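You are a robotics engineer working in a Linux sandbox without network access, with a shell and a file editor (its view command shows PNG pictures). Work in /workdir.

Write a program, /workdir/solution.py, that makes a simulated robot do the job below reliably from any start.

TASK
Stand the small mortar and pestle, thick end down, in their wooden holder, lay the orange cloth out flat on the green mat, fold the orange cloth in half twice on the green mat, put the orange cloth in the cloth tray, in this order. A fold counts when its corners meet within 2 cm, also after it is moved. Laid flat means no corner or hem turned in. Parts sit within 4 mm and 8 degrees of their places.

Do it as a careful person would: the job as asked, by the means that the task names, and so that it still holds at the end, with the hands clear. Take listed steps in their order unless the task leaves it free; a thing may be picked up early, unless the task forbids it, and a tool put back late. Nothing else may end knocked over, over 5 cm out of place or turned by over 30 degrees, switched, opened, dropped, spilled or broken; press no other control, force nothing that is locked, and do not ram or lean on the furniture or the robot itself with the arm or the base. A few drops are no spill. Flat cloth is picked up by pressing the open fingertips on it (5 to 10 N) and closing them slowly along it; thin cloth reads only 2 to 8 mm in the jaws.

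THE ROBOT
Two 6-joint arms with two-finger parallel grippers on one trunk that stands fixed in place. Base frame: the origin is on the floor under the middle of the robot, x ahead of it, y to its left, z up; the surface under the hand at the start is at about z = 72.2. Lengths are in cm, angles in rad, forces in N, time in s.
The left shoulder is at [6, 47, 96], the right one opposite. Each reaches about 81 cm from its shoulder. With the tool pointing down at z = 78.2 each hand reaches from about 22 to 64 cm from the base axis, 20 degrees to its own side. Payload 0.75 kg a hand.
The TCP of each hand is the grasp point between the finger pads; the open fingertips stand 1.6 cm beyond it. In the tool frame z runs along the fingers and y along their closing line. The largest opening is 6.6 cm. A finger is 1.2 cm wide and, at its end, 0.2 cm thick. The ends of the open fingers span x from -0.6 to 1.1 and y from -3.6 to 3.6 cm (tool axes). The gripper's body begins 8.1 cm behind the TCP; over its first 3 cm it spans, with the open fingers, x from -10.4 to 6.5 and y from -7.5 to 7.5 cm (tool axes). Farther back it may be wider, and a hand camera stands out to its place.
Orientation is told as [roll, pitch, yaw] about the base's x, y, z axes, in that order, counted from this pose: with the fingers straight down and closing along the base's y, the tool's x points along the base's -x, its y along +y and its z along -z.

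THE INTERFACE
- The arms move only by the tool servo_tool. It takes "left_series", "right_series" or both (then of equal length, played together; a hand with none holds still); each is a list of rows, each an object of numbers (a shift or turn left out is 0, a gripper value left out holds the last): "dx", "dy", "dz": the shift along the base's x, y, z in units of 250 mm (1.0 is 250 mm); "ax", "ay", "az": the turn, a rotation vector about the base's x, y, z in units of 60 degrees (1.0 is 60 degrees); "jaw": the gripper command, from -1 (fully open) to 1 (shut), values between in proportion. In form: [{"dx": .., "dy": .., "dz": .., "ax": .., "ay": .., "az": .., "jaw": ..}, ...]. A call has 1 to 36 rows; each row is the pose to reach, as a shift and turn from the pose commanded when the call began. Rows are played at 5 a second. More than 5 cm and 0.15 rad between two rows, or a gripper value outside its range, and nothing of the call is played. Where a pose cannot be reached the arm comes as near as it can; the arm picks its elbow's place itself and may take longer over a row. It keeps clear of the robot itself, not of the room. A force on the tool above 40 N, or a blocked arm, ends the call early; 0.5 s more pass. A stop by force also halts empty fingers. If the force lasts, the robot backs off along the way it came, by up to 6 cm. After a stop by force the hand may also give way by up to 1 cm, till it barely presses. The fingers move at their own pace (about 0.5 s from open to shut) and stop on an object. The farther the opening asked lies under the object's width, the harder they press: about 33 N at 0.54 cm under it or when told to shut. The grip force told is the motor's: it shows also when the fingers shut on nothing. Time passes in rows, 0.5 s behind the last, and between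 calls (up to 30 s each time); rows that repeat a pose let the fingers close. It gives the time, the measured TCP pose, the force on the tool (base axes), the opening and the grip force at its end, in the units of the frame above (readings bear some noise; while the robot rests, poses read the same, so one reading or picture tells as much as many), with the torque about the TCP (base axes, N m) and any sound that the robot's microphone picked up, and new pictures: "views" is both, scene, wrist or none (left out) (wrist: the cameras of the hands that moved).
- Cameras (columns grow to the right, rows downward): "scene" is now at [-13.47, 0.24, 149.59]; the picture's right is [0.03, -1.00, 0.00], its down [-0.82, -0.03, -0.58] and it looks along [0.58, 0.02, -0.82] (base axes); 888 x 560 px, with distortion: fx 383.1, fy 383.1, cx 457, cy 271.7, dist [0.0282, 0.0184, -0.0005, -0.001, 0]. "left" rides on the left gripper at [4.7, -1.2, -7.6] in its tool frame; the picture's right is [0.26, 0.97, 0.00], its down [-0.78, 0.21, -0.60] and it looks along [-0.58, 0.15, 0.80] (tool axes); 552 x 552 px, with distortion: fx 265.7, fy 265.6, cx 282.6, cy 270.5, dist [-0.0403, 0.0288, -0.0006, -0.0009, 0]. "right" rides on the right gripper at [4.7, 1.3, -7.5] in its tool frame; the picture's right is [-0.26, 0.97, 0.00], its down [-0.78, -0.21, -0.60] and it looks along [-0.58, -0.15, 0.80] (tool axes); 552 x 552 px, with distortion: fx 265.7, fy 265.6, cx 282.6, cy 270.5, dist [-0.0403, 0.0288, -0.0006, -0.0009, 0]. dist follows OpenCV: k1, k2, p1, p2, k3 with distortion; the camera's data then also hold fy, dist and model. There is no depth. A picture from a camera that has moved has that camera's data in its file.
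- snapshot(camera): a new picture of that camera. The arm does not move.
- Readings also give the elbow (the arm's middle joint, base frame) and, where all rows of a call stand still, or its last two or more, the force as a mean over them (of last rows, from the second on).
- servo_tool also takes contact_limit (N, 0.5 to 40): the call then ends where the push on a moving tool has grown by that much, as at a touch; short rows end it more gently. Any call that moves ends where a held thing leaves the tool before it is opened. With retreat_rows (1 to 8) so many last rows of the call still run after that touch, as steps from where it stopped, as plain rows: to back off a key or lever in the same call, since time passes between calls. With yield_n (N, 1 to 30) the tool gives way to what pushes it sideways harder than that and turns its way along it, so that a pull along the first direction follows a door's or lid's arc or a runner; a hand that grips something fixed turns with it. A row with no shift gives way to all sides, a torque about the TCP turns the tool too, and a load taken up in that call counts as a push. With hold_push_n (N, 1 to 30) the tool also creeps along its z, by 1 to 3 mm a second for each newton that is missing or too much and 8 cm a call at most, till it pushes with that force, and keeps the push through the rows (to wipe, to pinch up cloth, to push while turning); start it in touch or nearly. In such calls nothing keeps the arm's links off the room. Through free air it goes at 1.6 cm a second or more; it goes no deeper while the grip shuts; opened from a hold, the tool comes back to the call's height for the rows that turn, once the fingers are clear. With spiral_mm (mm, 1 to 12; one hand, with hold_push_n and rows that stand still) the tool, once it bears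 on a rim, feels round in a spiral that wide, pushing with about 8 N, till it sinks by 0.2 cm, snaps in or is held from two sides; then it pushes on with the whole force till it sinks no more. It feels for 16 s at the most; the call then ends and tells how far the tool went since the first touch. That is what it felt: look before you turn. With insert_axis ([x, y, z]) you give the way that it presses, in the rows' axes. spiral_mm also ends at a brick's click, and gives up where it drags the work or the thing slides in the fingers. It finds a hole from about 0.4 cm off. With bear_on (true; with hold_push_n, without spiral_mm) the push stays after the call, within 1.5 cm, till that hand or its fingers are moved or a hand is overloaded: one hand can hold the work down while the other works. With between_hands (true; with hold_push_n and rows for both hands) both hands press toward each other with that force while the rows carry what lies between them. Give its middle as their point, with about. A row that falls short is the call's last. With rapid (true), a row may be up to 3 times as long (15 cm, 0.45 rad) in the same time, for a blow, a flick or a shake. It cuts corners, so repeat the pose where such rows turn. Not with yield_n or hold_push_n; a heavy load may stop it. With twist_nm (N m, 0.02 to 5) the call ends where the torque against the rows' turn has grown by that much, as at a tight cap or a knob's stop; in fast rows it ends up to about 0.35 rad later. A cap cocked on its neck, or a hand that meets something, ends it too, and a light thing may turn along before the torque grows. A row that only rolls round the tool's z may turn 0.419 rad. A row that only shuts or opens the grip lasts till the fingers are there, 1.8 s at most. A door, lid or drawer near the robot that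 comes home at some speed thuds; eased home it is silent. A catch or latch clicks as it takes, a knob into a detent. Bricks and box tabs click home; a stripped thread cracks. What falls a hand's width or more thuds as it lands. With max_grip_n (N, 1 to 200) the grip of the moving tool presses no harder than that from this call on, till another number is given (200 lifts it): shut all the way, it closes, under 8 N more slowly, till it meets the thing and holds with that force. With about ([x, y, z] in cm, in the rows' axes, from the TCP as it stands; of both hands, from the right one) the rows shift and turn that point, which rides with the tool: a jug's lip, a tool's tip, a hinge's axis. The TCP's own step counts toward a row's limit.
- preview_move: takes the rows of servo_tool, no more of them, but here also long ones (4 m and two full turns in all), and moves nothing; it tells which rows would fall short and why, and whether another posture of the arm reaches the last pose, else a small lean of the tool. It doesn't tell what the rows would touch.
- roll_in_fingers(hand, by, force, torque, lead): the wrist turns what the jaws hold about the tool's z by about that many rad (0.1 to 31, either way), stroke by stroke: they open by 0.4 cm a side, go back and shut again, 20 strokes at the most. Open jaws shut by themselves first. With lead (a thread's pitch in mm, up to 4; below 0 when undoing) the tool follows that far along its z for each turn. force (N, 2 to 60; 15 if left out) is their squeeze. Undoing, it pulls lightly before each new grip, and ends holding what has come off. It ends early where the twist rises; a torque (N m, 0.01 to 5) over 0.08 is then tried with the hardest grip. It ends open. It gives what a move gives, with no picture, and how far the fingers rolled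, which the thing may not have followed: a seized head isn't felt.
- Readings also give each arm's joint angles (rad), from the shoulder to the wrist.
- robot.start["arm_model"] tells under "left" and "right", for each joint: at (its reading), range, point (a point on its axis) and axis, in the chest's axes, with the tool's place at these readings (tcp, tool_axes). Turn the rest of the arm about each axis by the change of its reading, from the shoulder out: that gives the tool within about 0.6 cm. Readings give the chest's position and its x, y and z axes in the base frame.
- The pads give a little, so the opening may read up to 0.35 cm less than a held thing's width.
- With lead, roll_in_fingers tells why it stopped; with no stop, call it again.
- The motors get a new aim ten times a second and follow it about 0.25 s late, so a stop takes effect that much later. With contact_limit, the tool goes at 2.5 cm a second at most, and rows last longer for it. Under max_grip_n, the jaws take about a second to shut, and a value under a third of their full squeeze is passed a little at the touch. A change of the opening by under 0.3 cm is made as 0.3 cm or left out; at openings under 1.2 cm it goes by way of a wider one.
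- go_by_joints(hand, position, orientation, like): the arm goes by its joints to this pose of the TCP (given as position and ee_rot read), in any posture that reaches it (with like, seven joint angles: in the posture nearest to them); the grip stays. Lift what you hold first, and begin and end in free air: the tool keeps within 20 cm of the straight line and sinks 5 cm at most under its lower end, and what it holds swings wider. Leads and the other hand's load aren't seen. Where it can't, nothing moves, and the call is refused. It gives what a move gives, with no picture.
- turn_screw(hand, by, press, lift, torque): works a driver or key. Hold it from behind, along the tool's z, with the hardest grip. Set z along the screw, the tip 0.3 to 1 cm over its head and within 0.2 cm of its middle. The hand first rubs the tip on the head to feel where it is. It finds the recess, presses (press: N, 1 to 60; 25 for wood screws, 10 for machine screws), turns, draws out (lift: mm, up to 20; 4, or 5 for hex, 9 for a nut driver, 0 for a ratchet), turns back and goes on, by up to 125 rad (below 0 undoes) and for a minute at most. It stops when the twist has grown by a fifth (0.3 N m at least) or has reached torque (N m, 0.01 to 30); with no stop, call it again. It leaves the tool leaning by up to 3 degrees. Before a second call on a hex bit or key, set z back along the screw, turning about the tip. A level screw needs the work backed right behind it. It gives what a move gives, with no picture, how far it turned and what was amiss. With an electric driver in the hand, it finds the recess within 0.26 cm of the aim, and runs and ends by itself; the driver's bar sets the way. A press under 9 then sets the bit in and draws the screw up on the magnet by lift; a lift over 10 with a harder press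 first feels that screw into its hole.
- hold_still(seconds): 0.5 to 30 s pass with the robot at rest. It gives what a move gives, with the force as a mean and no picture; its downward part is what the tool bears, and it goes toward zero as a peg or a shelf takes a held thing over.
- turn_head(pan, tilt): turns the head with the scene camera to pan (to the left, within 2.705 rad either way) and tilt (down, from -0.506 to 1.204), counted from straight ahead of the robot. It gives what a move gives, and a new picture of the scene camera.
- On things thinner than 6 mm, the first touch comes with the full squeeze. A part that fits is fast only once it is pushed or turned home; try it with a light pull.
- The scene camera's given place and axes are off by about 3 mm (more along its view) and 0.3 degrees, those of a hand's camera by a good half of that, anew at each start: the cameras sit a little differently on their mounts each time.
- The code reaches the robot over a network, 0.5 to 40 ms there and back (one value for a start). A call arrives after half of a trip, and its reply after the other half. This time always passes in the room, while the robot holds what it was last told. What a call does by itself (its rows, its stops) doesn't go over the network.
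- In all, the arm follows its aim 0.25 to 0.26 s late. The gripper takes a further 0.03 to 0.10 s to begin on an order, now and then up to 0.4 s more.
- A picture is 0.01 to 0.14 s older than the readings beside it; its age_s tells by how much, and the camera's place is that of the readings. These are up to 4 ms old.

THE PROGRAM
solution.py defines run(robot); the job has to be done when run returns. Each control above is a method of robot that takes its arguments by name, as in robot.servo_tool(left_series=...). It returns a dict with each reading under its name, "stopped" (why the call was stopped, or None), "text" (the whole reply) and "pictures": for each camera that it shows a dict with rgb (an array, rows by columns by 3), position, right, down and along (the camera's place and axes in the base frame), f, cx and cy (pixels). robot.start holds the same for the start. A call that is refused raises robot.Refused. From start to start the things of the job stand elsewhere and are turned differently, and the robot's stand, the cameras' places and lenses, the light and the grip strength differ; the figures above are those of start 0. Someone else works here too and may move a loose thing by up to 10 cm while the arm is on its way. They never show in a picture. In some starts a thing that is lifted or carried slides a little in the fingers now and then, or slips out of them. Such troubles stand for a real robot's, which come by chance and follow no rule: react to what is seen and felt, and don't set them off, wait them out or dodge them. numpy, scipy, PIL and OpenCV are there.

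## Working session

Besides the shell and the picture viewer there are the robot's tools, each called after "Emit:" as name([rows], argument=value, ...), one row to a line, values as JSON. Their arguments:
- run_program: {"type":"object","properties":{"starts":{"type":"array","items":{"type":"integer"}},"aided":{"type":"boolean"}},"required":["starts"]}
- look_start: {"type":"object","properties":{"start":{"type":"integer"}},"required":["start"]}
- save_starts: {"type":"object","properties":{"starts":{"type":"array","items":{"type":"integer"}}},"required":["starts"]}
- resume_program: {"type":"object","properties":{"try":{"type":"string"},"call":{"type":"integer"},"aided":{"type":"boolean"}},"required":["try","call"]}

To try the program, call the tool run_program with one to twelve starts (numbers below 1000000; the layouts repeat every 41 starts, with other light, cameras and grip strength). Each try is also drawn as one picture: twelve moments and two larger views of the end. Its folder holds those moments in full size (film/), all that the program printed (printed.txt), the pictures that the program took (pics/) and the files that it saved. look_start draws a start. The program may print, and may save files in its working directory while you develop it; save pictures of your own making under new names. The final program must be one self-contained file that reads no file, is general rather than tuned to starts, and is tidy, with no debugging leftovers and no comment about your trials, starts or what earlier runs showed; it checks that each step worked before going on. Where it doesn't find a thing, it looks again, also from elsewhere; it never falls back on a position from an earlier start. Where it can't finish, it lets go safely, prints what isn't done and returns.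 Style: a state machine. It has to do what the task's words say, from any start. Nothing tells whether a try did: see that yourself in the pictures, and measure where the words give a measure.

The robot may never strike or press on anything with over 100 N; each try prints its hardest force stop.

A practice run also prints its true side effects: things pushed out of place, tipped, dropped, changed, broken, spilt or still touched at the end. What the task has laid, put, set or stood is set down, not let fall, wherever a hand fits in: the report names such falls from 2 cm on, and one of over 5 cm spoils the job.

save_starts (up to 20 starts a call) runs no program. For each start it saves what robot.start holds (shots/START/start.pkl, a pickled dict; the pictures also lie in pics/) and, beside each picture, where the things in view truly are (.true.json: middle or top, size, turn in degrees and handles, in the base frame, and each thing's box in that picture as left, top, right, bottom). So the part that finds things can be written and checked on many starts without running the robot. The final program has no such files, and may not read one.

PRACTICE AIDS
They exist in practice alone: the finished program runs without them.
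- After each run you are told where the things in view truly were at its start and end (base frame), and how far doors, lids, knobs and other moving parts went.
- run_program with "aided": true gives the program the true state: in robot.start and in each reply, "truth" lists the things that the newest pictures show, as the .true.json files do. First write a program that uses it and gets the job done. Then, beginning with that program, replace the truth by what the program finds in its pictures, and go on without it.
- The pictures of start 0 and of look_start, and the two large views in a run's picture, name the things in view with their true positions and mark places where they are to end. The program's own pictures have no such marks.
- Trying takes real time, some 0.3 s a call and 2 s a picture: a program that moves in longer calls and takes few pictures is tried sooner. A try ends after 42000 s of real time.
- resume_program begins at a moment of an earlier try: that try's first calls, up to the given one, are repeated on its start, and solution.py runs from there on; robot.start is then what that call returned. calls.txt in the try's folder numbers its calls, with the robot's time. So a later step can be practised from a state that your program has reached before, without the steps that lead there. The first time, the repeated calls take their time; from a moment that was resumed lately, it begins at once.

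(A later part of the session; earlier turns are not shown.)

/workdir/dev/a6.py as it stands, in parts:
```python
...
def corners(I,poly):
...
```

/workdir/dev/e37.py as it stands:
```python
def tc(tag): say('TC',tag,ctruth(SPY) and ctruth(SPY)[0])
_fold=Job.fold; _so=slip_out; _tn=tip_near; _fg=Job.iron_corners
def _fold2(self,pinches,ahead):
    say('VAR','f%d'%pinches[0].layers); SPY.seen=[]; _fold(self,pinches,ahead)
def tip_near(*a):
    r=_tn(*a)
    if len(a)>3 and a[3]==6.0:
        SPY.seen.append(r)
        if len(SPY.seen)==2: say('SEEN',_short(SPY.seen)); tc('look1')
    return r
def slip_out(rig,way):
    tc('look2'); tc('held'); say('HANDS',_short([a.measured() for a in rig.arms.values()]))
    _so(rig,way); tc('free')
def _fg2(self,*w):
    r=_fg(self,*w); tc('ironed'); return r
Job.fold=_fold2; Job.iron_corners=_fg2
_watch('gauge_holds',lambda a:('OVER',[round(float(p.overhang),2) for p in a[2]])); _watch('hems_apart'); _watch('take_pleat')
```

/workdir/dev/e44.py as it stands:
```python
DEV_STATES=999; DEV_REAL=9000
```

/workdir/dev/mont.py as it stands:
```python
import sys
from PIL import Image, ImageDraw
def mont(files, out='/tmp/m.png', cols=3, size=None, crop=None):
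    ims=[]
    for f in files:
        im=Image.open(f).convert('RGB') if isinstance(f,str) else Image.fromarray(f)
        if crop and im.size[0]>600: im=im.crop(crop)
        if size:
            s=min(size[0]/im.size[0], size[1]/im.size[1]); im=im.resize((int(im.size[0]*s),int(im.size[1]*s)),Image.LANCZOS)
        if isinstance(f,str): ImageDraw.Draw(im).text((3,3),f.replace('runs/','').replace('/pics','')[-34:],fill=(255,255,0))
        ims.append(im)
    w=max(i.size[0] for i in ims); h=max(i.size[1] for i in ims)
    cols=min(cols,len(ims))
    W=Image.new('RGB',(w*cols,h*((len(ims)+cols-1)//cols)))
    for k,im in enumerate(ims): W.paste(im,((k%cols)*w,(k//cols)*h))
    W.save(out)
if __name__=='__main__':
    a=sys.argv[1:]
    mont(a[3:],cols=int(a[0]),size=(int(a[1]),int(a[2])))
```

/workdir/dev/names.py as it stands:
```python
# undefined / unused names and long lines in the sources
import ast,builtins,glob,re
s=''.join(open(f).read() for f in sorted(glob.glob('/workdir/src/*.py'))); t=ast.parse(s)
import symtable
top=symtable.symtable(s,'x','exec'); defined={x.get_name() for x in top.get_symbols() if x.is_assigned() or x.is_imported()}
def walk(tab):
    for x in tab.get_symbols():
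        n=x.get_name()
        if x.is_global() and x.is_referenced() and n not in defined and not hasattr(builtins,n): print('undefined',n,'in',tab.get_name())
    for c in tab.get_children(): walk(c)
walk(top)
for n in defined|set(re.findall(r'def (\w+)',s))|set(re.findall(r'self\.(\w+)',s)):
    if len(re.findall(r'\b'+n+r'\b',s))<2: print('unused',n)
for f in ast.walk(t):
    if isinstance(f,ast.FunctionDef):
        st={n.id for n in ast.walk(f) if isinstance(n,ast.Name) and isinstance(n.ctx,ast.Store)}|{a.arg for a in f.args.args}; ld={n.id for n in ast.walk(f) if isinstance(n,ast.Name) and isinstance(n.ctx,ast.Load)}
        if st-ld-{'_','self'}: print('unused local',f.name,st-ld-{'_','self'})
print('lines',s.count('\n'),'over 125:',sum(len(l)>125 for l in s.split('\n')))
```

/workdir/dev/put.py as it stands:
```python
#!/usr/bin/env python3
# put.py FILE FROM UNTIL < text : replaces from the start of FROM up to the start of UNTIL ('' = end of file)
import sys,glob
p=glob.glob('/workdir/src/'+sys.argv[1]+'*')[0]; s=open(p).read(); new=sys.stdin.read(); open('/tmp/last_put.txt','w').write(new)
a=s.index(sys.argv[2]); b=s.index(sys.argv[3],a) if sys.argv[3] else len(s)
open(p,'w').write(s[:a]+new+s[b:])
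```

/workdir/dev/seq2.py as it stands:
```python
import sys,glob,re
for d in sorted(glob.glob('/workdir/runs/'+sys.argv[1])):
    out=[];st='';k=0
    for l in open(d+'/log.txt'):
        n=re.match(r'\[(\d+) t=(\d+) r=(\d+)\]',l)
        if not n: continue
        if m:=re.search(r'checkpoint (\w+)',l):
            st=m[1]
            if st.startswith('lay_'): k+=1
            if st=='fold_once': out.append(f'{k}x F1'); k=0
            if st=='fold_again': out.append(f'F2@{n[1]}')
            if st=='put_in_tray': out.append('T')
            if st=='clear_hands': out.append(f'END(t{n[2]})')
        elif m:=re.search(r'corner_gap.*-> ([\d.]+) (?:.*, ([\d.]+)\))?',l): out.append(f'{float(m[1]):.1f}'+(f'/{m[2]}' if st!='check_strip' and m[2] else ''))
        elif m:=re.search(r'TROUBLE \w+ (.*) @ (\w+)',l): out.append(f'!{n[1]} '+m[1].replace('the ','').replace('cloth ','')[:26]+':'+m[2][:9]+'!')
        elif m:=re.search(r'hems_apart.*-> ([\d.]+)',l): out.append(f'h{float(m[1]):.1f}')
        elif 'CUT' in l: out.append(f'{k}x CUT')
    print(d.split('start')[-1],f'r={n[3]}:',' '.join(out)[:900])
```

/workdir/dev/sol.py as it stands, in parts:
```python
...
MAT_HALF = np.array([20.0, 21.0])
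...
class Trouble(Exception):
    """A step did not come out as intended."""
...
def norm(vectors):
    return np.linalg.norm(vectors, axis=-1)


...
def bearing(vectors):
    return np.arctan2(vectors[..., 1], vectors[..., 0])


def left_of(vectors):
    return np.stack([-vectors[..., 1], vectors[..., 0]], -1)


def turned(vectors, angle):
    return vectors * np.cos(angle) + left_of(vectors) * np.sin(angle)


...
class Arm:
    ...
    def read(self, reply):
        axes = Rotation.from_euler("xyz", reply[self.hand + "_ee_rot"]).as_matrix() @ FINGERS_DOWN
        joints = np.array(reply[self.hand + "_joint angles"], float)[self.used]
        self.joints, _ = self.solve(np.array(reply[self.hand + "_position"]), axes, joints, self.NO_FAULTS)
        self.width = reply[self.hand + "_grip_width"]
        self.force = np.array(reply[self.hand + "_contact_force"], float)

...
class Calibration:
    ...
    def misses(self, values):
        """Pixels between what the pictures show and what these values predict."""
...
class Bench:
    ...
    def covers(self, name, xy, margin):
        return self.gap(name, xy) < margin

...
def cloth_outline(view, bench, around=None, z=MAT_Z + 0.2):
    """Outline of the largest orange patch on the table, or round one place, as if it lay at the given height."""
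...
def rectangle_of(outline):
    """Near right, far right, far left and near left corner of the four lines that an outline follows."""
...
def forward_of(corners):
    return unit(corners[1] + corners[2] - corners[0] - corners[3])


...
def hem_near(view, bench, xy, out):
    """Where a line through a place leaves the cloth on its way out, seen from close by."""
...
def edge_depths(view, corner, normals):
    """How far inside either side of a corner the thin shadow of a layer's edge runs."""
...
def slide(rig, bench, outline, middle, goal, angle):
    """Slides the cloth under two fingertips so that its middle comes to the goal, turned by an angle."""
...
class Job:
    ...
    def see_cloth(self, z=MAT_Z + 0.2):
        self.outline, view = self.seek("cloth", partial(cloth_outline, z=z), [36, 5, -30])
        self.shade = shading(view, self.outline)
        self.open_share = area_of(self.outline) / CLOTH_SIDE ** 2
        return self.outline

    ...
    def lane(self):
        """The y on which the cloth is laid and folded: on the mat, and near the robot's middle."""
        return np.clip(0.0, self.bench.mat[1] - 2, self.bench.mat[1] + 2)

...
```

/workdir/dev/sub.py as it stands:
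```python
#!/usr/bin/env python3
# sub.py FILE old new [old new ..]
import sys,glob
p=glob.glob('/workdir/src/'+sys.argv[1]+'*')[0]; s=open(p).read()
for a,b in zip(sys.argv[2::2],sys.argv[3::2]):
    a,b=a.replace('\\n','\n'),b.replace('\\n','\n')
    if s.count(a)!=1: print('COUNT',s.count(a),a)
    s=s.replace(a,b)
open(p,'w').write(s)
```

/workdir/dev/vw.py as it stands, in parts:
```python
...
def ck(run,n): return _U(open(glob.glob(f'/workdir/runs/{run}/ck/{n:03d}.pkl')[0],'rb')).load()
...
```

```bash
cd /workdir; cp -r src dev/src_v102
python3 dev/put.py 50 'def corner_outline' 'def notches_near' <<'E'
def close_outline(view, bench, corner):
    outline = cloth_outline(view, bench, corner)
    if outline is None or norm(outline - corner).min() > 4:
        raise Trouble("a corner of the cloth is missing")
    return outline


def corner_turned_in(view, bench, corners, i):
    return bluntness(close_outline(view, bench, corners[i]), corners, i) > 1.15


E
python3 dev/sub.py 50 'near, normals, outer = corner_outline(view, bench, corners, i)' 'near, normals, outer = corner_of(close_outline(view, bench, corners[i]), corners, i)' \
'def tucks_of(outline, shade, darkest):' 'def corner_of(outline, corners, i):\n    """The outline round a corner, the ways out of its two sides, and where these sides cross."""\n    normals = unit(corners[i] - corners[[i - 1, i - 3]])\n    near = outline[norm(outline - corners[i]) < 4.5]\n    return near, normals, np.linalg.solve(normals, (near @ normals.T).max(0))\n\n\ndef bluntness(outline, corners, i):\n    near, _, outer = corner_of(outline, corners, i)\n    return norm(near - outer).min()\n\n\ndef tucks_of(outline, shade, darkest):' \
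'    for corner, depth in zip(corners, depth_inside(outline, corners)):' '    for i, (corner, depth) in enumerate(zip(corners, depth_inside(outline, corners))):' \
'        if depth < -1.2 or near.sum() > 6:' '        if depth < -1.2 or near.sum() > 6 or bluntness(outline, corners, i) > 0.9:' \
'    outline = cloth_outline(view, bench, corner)\n    free =' '    outline = close_outline(view, bench, corner)\n    free ='
python3 dev/put.py 60 'def hems_apart' 'def left_behind' <<'E'
def gauge_layers(view, bench, pinch):
    """Sees where the sides of two held layers run, and makes sure that they still lie on each other."""
    side = hem_near(view, bench, pinch.spot - 3 * pinch.along - 1.2 * pinch.out, -pinch.along)
    apart = edge_depths(view, side, np.array([-pinch.along, pinch.out]))[0]
    if apart > 1.35:
        raise Trouble("the layers of the cloth slid apart")
    pinch.tip = pinch.tip + ((side - pinch.tip) @ pinch.along + 0.4 * apart) * pinch.along
    pinch.overhang += 0.42 * (4.35 - (pinch.hem - side) @ pinch.along)


E
python3 dev/sub.py 60 '    if hems_apart(rig.look("left"), bench, opened) > 1.35:\n        raise Trouble("the layers of the cloth slid apart")\n' '    gauge_layers(rig.look("left"), bench, opened)\n'
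python3 dev/put.py 80 '        aside = misses[0]' '        carry(rig, through([(4.0' <<'E'
        creases += misses[:3 - layers].mean(0) @ left_of(ahead) * left_of(ahead) + np.outer(misses @ ahead, ahead)
        if layers == 1:
            for pinch, miss in zip(pinches, np.resize(misses @ ahead, 2)):
                pinch.overhang -= 0.64 * np.clip(miss, -1.0, 2.2) + OVERSHOOT[pinch.hand]
E
python3 dev/sub.py 80 'CURL = 0.5\nSTRIP_GAP = 1.5\n' 'OVERSHOOT = {"left": 0.05, "right": -0.45}\nCURL = 0.5\nSTRIP_GAPS = {2: 1.8, 1: 1.55}\n' 'MOST_STATES = 600' 'MOST_STATES = 750' \
'        if corners is not None and all(self.gap_at(corners, i) < STRIP_GAP + 0.05 * self.refolds for i in (2, 1)):' '        if corners is not None and all(self.gap_at(corners, i) < self.eased(gap) for i, gap in STRIP_GAPS.items()):' \
'        corners, widest = self.iron_corners([2], CLOTH_SIDE / 2), min(PACKET_GAP + 0.02 * self.refolds, ALLOWED_GAP)' '        corners = self.iron_corners([2], CLOTH_SIDE / 2)' \
'            self.folded = self.gap_at(corners, 2, aside) < widest and self.gap_at(corners, 1) < ALLOWED_GAP' '            self.folded = (self.gap_at(corners, 2, aside) < self.eased(PACKET_GAP)\n                           and self.gap_at(corners, 1) < ALLOWED_GAP)' \
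'    def start_over(self, laid_along):' '    def eased(self, gap):\n        """A limit for the corners'"'"' gap; its margin for what the pictures miss shrinks with each fold that failed."""\n        return min(gap + 0.02 * self.refolds, ALLOWED_GAP)\n\n    def start_over(self, laid_along):'
sed -i "s/_watch('hems_apart')/_watch('gauge_layers'); _watch('edge_depths')/" dev/e37.py
python3 dev/names.py; grep -n "hems_apart\|corner_outline" dev/seq2.py dev/g*.py dev/f2*.py dev/f5.py dev/f17.py dev/t1*.py | cut -c1-120; grep -n "_watch('layer_ends')" dev/*.py | cut -c1-80
```

```text
lines 2339 over 125: 0
dev/seq2.py:16:        elif m:=re.search(r'hems_apart.*-> ([\d.]+)',l): out.append(f'h{float(m[1]):.1f}')
dev/g10.py:18:    outer=corner_outline(v,b,c,i)[2]
dev/g10b.py:18:    outer=corner_outline(v,b,c,i)[2]
dev/g14.py:7:    try: near,_,corner=corner_outline(v,b,g['corners'],g['i'])
dev/g7.py:10:        ha=[float(m[2]) for m in re.finditer(r'\[(\d+) .*hems_apart.*-> ([\d.]+)',L) if int(m[1])<n]
dev/t13.py:7:        n2,_,o2=corner_outline(f['v'],j.bench,c,i)
dev/t14.py:9:        near,nm,outer=corner_outline(v,b,c,i); T=np.array(thing(v,'orange cloth')['own_corners']); k=norm(T
dev/xjob.py:47:_watch('layer_ends'); _watch('corner_gap',lambda a:ctruth(SPY) an
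```

```bash
cd /workdir
python3 dev/sub.py 80 'OVERSHOOT = {"left": 0.05, "right": -0.45}' 'OVERSHOOT = {"left": 0.3, "right": -0.2}' 'pinch.overhang -= 0.64 * np.clip(miss, -1.0, 2.2) + OVERSHOOT[pinch.hand]' 'pinch.overhang -= 0.64 * np.clip(miss - 0.4, -1.4, 1.8) + OVERSHOOT[pinch.hand]'
sed -n 10,30p dev/seq2.py; cat dev/build.sh; cat dev/xcloth.py dev/e34.py | cut -c1-220; df -h /workdir | tail -1; du -sh runs
```

```text
            if st=='fold_once': out.append(f'{k}x F1'); k=0
            if st=='fold_again': out.append(f'F2@{n[1]}')
            if st=='put_in_tray': out.append('T')
            if st=='clear_hands': out.append(f'END(t{n[2]})')
        elif m:=re.search(r'corner_gap.*-> ([\d.]+) (?:.*, ([\d.]+)\))?',l): out.append(f'{float(m[1]):.1f}'+(f'/{m[2]}' if st!='check_strip' and m[2] else ''))
        elif m:=re.search(r'TROUBLE \w+ (.*) @ (\w+)',l): out.append(f'!{n[1]} '+m[1].replace('the ','').replace('cloth ','')[:26]+':'+m[2][:9]+'!')
        elif m:=re.search(r'hems_apart.*-> ([\d.]+)',l): out.append(f'h{float(m[1]):.1f}')
        elif 'CUT' in l: out.append(f'{k}x CUT')
    print(d.split('start')[-1],f'r={n[3]}:',' '.join(out)[:900])
#!/bin/bash
# build.sh [experiment files...]: development solution.py
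cd /workdir; cat src/*.py dev/harness.py "$@" > solution.py; cat src/*.py > dev/sol.py; python3 -m py_compile solution.py; date
def ctruth(robot):
    t=robot.thing('orange cloth'); return (t['own_corners'],t.get('lies_open'),t.get('top_z')) if t else None
def make_bench(mat):
    b=Bench(mat)
    b.boxes['tray']=(mat[:2]+(3.5,-32.5),0,(10.3,10.5),74.5)
    b.boxes['holder']=(mat[:2]+(-13.5,-31.5),0,(4,8.5),80)
    return b
START=int(_os.getcwd().split('start')[-1].split('_')[0])
RUN=int(_os.path.basename(_os.getcwd())[:3])
DEV_STATES=int(_os.environ.get('N',62)); DEV_REAL=3300
def _step(self,state):
    checkpoint((self,state.__name__),state.__name__)
    SPY.states=SPY.__dict__.get('states',0)+1
    if state.__name__ in('draw_out','spread','find_piece') and (SPY.states>DEV_STATES or _tm.time()-SPY.t0>DEV_REAL): say('CUT'); return None
    try: return state()
    except (Trouble,SPY.Refused,*MISREADINGS) as e:
        say('TROUBLE',type(e).__name__,e,'@',' '.join(f.name for f in _tb.extract_tb(e.__traceback__) if f.name not in('g','_step'))); self.troubles.append((state,str(e))); self.rig.look('scene')
        return self.recover
Job.step=_step
def drive(job,state):
    while state: state=job.step(state)
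def main(robot):
    job=Job(robot); job.work(); say('NOTDONE',job.not_done())
/dev/vda        252G   32G   50G  39% /
30G	runs
```

```bash
cd /workdir
sed -i "s/elif m:=re.search(r'hems_apart.\*-> (\[\\\\d.\]+)',l)/elif st=='fold_again' and (m:=re.search(r'edge_depths.*-> \\\\[([\\\\d.]+)',l))/" dev/seq2.py; grep -n "edge_depths" dev/seq2.py; sed -n 1,9p dev/seq2.py
dev/b dev/e44.py
cd dev; cat > /tmp/q.py <<'E'
from vw import *
import re
# quick offline check of the new tucks_of on flat states of run 102
n=f=0
for d in sorted(glob.glob('/workdir/runs/102*')):
    L=open(d+'/log.txt').read()
    for m in re.finditer(r'\[(\d+) .*checkpoint centre_on_mat',L):
        j,_=ck(os.path.basename(d),int(m[1])); c=rectangle_of(j.outline)
        b=[bluntness(j.outline,c,i) for i in range(4)]; n+=1; f+=max(b)>0.9
        if max(b)>0.9: print(d[-8:],m[1],np.round(b,2))
print(n,f)
E
cp /tmp/q.py q1.py; python3 q1.py
```

```text
16:        elif st=='fold_again' and (m:=re.search(r'edge_depths.*-> \[([\d.]+)',l)): out.append(f'h{float(m[1]):.1f}')
import sys,glob,re
for d in sorted(glob.glob('/workdir/runs/'+sys.argv[1])):
    out=[];st='';k=0
    for l in open(d+'/log.txt'):
        n=re.match(r'\[(\d+) t=(\d+) r=(\d+)\]',l)
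        if not n: continue
        if m:=re.search(r'checkpoint (\w+)',l):
            st=m[1]
            if st.startswith('lay_'): k+=1
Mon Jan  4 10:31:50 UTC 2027
start140 522 [0.37 0.62 1.17 0.34]
start140 691 [0.77 0.46 1.   0.6 ]
start140 750 [0.54 0.53 1.12 0.7 ]
start141 711 [0.53 0.93 0.92 0.31]
start141 1004 [1.26 0.62 0.76 0.5 ]
_start61 362 [0.9  0.26 1.09 0.27]
_start61 368 [1.41 0.22 0.9  0.4 ]
_start61 420 [0.25 1.48 0.36 0.5 ]
_start61 426 [0.33 1.16 0.36 0.67]
_start61 432 [0.29 0.96 0.37 0.61]
_start63 363 [0.52 0.55 0.55 1.04]
_start63 920 [0.8  0.32 1.65 0.48]
_start63 926 [0.56 0.33 1.57 0.49]
_start63 932 [0.64 0.38 1.7  0.54]
_start63 938 [0.58 0.25 1.38 0.5 ]
_start63 1433 [1.34 0.7  1.16 0.42]
_start64 467 [0.51 0.6  0.94 0.44]
_start65 293 [0.5  0.41 0.64 1.14]
_start66 237 [1.27 0.6  0.72 0.32]
_start66 243 [1.17 0.64 0.95 0.39]
_start66 708 [0.51 1.59 0.42 0.91]
_start66 714 [0.41 1.52 0.55 0.76]
_start66 720 [0.4  1.31 0.78 0.69]
_start66 947 [0.64 1.67 0.62 0.43]
_start66 953 [0.53 1.1  0.56 0.45]
_start66 1289 [0.48 0.51 1.13 0.39]
_start66 1307 [0.48 0.49 0.92 0.57]
_start67 640 [0.33 1.02 0.2  0.28]
_start67 867 [0.38 0.57 0.94 0.32]
_start67 987 [0.46 1.9  0.33 0.46]
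_start67 1133 [0.35 1.13 1.38 0.27]
_start67 1255 [0.33 0.79 1.43 0.25]
_start67 1512 [0.36 0.9  0.58 1.16]
_start68 553 [0.84 1.51 0.53 0.99]
_start68 734 [0.52 0.64 1.49 0.38]
_start68 740 [1.01 0.46 1.43 0.28]
_start68 746 [0.52 0.52 1.53 0.35]
_start68 752 [0.54 0.56 1.52 0.3 ]
_start68 758 [0.54 0.6  1.46 0.34]
_start68 764 [0.52 0.62 1.65 0.33]
_start68 770 [0.55 0.73 1.6  0.36]
_start68 776 [0.6  0.76 1.25 0.45]
_start68 1302 [0.57 1.51 0.39 1.42]
_start68 1428 [1.28 0.35 1.22 0.32]
_start68 1434 [1.45 0.34 1.15 0.31]
_start68 1440 [1.34 0.44 0.92 0.41]
_start69 230 [0.46 0.82 1.14 0.36]
_start69 242 [0.38 0.75 1.02 0.47]
_start70 251 [0.56 0.42 0.79 1.27]
_start70 488 [0.36 0.84 0.88 0.91]
_start70 625 [0.72 0.56 0.4  1.4 ]
_start70 1182 [0.42 1.46 0.59 0.88]
_start70 1330 [0.65 1.8  0.34 1.08]
_start70 1412 [0.51 1.07 0.82 0.99]
_start70 1418 [0.46 0.87 0.51 1.  ]
90 55
```

```bash
cd /workdir; awk '/^\[7(2[5-9]|[3-8][0-9]) /' runs/102_start68/log.txt | cut -c1-260 | grep -v carry | head -50; cd dev; python3 vw.py 4 444 '102_start68:73[0-9]*scene*' '102_start68:7[4-7][0-9]*scene*'
```

```text
[726 t=1432 r=4632]   work_fingers  [3.3, 2.89, 2.47, 2.06, 1.65, 1.24, 0.83, 0.41, 0.0] 5.0 -> None ([('l', 0.27, (1, [1.4, 0.7, 0.4])), ('r', 0.34, (0, [-1.0, -0.8, 0.7]))], [2.6, 2.6])
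[727 t=1433 r=4639]   take_hems   [('P', 'l', [49.87, 26.63], [-0.63, 0.78], 0.06, 1), ('P', 'r', [31.61, 11.04], [-0.63, 0.78], 0.3, 1)] -> None 
[727 t=1433 r=4639] checkpoint lay_from_side
[732 t=1445 r=4694] checkpoint judge_cloth
[734 t=1449 r=4702] LOOK 942 [[31.32, 30.12, 30.47, 31.48], [-0.47, -0.7, -0.98, -0.75]] ([[27.9, 18.0, 72.3], [57.2, 20.7, 72.5], [63.6, -8.1, 72.3], [33.0, -12.8, 72.9]], 0.95, 73.8)
[734 t=1449 r=4702]   tucks_of <489> <lambda> 0.23 -> [] 
[734 t=1449 r=4702] checkpoint centre_on_mat
[739 t=1460 r=4721]   slide   <489> [44.81, 4.7] [43.57, 6.1] -0.13 -> None 
[740 t=1460 r=4722] LOOK 942 [[31.8, 30.24, 30.24, 31.05], [-0.64, -1.14, -0.48, -0.48]] ([[28.2, 20.6, 72.3], [57.6, 20.9, 72.5], [61.4, -8.9, 72.4], [30.2, -10.1, 72.9]], 0.95, 73.8)
[740 t=1460 r=4722] checkpoint centre_on_mat
[745 t=1470 r=4736]   slide   <489> [44.11, 5.65] [43.57, 6.1] -0.02 -> None 
[746 t=1470 r=4738] LOOK 949 [[31.54, 30.17, 30.67, 31.15], [-0.34, -0.9, -0.54, -0.57]] ([[28.0, 21.1, 72.4], [57.7, 20.9, 72.5], [61.0, -8.9, 72.4], [29.7, -9.8, 72.8]], 0.96, 73.8)
[746 t=1470 r=4738] checkpoint centre_on_mat
[751 t=1480 r=4753]   slide   <490> [43.85, 5.89] [43.57, 6.1] -0.0 -> None 
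[752 t=1480 r=4754] LOOK 951 [[31.83, 30.21, 30.62, 31.08], [-0.4, -0.88, -0.66, -0.43]] ([[28.0, 21.2, 72.4], [57.7, 20.9, 72.5], [60.8, -8.9, 72.4], [29.6, -9.8, 72.8]], 0.96, 73.8)
[752 t=1480 r=4754] checkpoint centre_on_mat
[757 t=1490 r=4769]   slide   <493> [43.83, 5.96] [43.57, 6.1] -0.0 -> None 
[758 t=1490 r=4770] LOOK 953 [[31.8, 30.13, 30.73, 31.18], [-0.38, -0.87, -0.61, -0.51]] ([[28.0, 21.3, 72.4], [57.7, 20.9, 72.5], [60.7, -9.0, 72.4], [29.3, -9.7, 72.8]], 0.95, 73.8)
[758 t=1490 r=4770] checkpoint centre_on_mat
[763 t=1501 r=4784]   slide   <493> [43.82, 5.97] [43.57, 6.1] 0.0 -> None 
[764 t=1501 r=4785] LOOK 957 [[31.91, 30.27, 30.54, 31.42], [-0.37, -0.86, -0.64, -0.52]] ([[28.0, 21.4, 72.4], [57.7, 20.9, 72.5], [60.6, -9.0, 72.4], [29.2, -9.9, 72.7]], 0.96, 73.8)
[764 t=1501 r=4785] checkpoint centre_on_mat
[769 t=1511 r=4802]   slide   <494> [43.62, 5.95] [43.57, 6.1] -0.01 -> None 
[770 t=1511 r=4803] LOOK 958 [[31.67, 30.35, 30.64, 31.47], [-0.37, -0.93, -0.69, -0.58]] ([[27.9, 21.5, 72.4], [57.7, 20.9, 72.5], [60.5, -8.9, 72.4], [29.2, -9.8, 72.7]], 0.96, 73.8)
[770 t=1511 r=4803] checkpoint centre_on_mat
[775 t=1522 r=4818]   slide   <493> [43.53, 6.07] [43.57, 6.1] -0.0 -> None 
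[776 t=1522 r=4820] LOOK 957 [[31.49, 30.61, 30.7, 31.38], [-0.31, -1.02, -0.68, -0.58]] ([[27.9, 21.5, 72.4], [57.6, 21.1, 72.5], [60.2, -9.1, 72.3], [29.2, -9.8, 72.7]], 0.96, 73.8)
[776 t=1522 r=4820] checkpoint centre_on_mat
[776 t=1522 r=4820] checkpoint fold_once
[778 t=1526 r=4823]   tip_near   [27.19, 21.75] -> [27.12, 21.65] 
[779 t=1526 r=4823]   tip_near   [28.78, -9.59] -> [28.43, -9.47] 
[782 t=1536 r=4866]   work_fingers  [3.3, 2.89, 2.47, 2.06, 1.65, 1.24, 0.83, 0.41, 0.0] 5.0 -> None ([('l', 0.24, (0, [0.7, 0.9, -0.1])), ('r', 1.02, (3, [-0.6, -0.4, -0.3]))], [2.6, 2.6])
[783 t=1538 r=4872]   take_hems   [('P', 'l', [28.52, 19.28], [-1.0, -0.05], 0.06, 1), ('P', 'r', [29.66, -6.76], [-1.0, -0.05], 0.06, 1)] -> None 
[785 t=1539 r=4880]   gauge_holds   [('P', 'l', [28.47, 20.09], [-1.0, -0.05], 0.06, 1), ('P', 'r', [29.68, -7.26], [-1.0, -0.05], 0.06, 1)] [28.78, -9.59, 60.27, -9.18, 57.88, 21.33, 27.19, 21.75] [1.3, 1.3] -> None ('OVER', [1.38, 1.64])
[785 t=1539 r=4880] VAR f1
[787 t=1543 r=4893]   tip_near   [41.51, 22.53] 6.0 -> [42.51, 20.42] 
[788 t=1543 r=4894]   tip_near   [41.66, -9.91] 6.0 -> [42.59, -8.8] 
[788 t=1543 r=4894] SEEN [[42.51, 20.42], [42.59, -8.8]]
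[788 t=1543 r=4894] TC look1 [[26.8, 20.8, 85.8], [42.1, 21.2, 72.4], [43.3, -9.1, 72.3], [26.6, -6.7, 86.5]]
[789 t=1546 r=4905] TC look2 [[41.5, 20.3, 74.8], [42.1, 21.3, 72.3], [44.1, -9.2, 72.4], [42.1, -9.2, 74.9]]
[789 t=1546 r=4905] TC held [[41.5, 20.3, 74.8], [42.1, 21.3, 72.3], [44.1, -9.2, 72.4], [42.1, -9.2, 74.9]]
[789 t=1546 r=4905] HANDS [[40.08, 19.51, 74.23, -1.51, -0.79, -0.1], [40.4, -7.66, 74.09, 1.61, -0.58, 0.26]]
```

View /tmp/m.png

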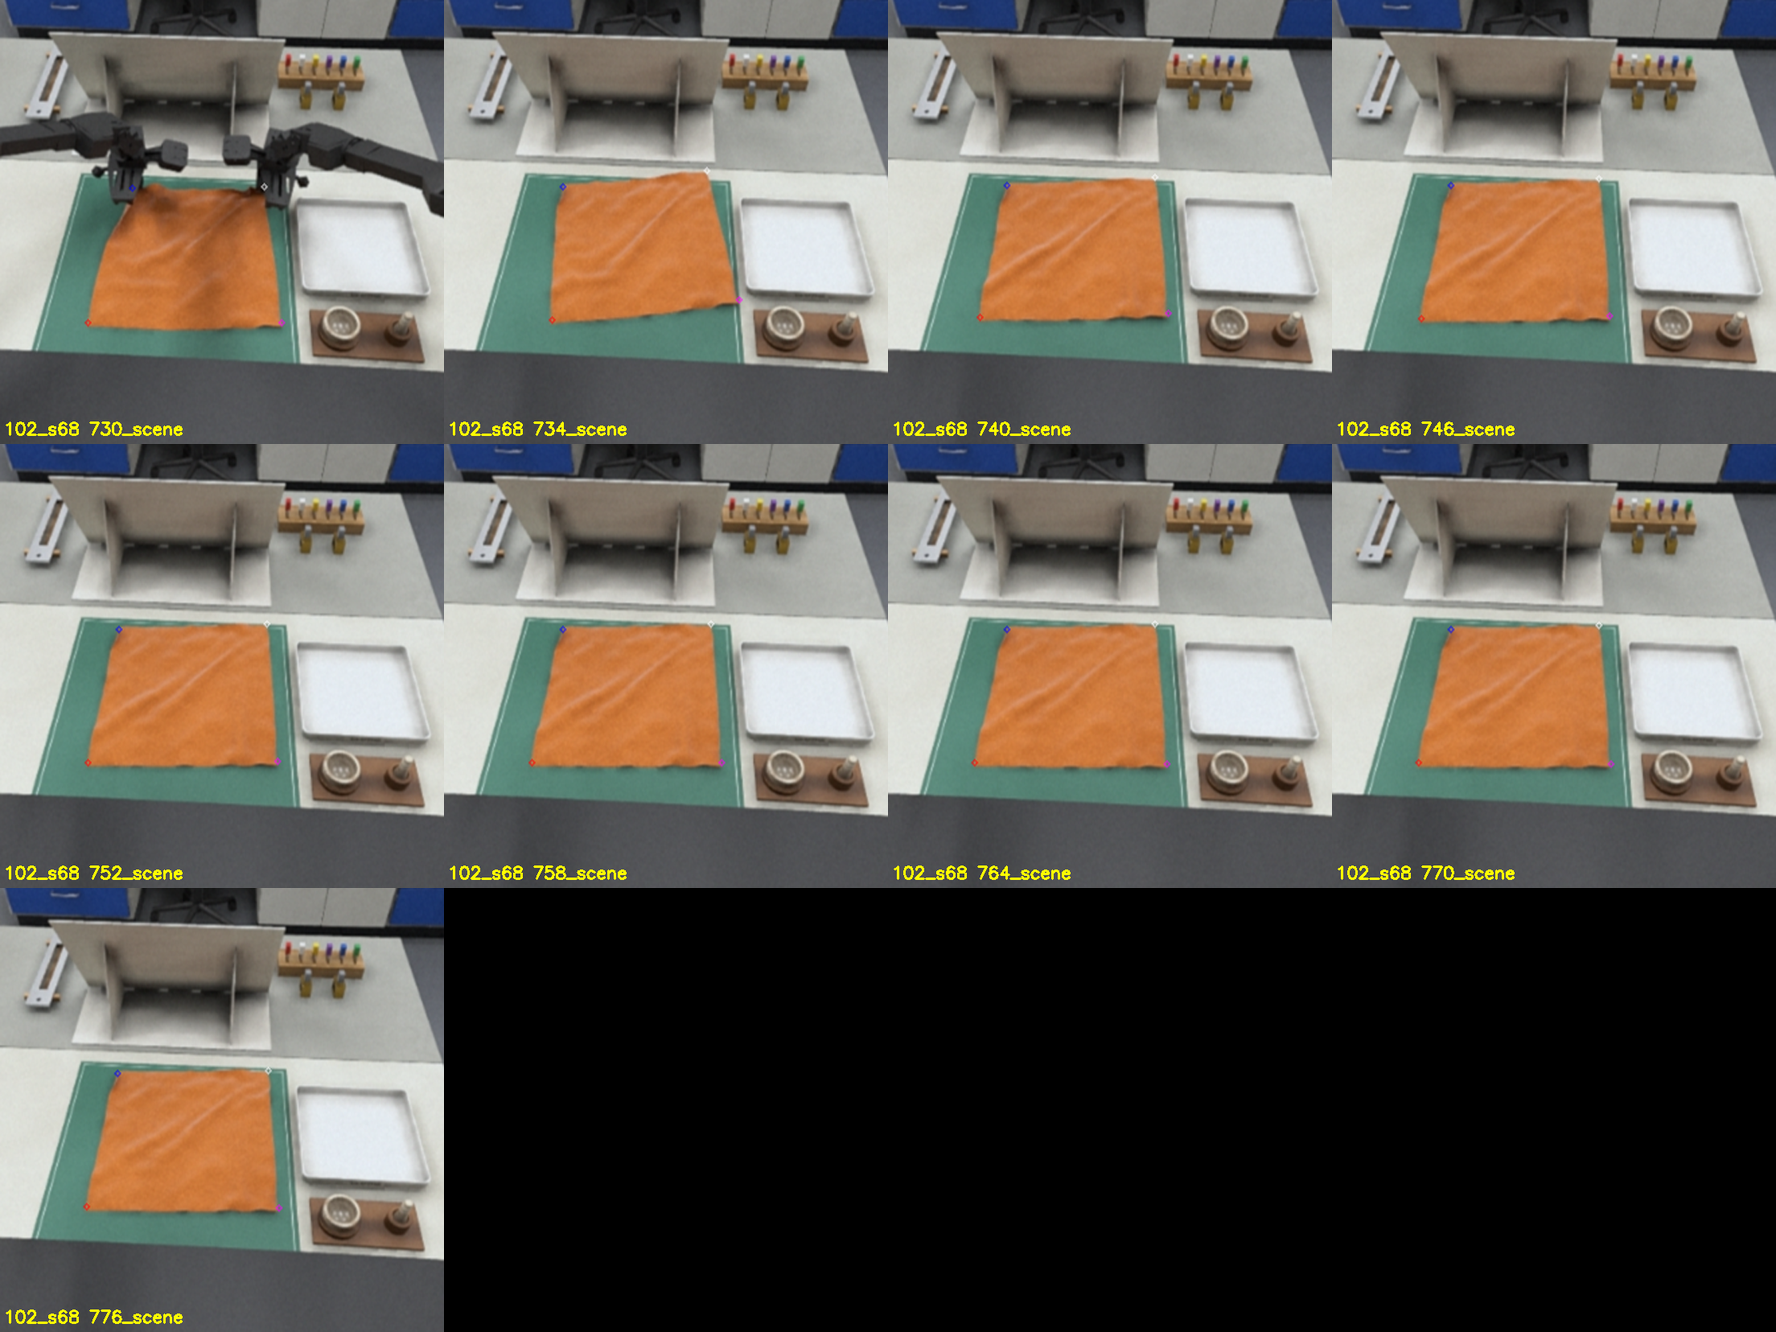

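```bash
cd /workdir
python3 dev/put.py 80 '    def centre_on_mat' '    # ------------------------------------------------------------ folding the cloth' <<'E'
    def centre_on_mat(self):
        """Makes sure that all of the flat cloth lies on the mat."""
        corners = rectangle_of(self.outline)
        if self.bench.covers("mat", corners, -0.3).all():
            return self.fold_once
        middle, angle = corners.mean(0), -bearing(forward_of(corners))
        far = self.bench.mat[0] + MAT_HALF[0] - 1.3
        goal = np.array([far - turned(corners - middle, angle)[:, 0].max(), self.lane()])
        slide(self.rig, self.bench, self.outline, middle, goal, angle)
        self.see_cloth()
        return self.centre_on_mat

E
python3 dev/names.py; dev/b dev/e44.py; rm -rf runs/0[0-8]*/v runs/0[0-8]*/pics runs/0[0-8]*/film; du -sh runs
```

```text
lines 2340 over 125: 0
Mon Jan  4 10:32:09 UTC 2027
24G	runs
```

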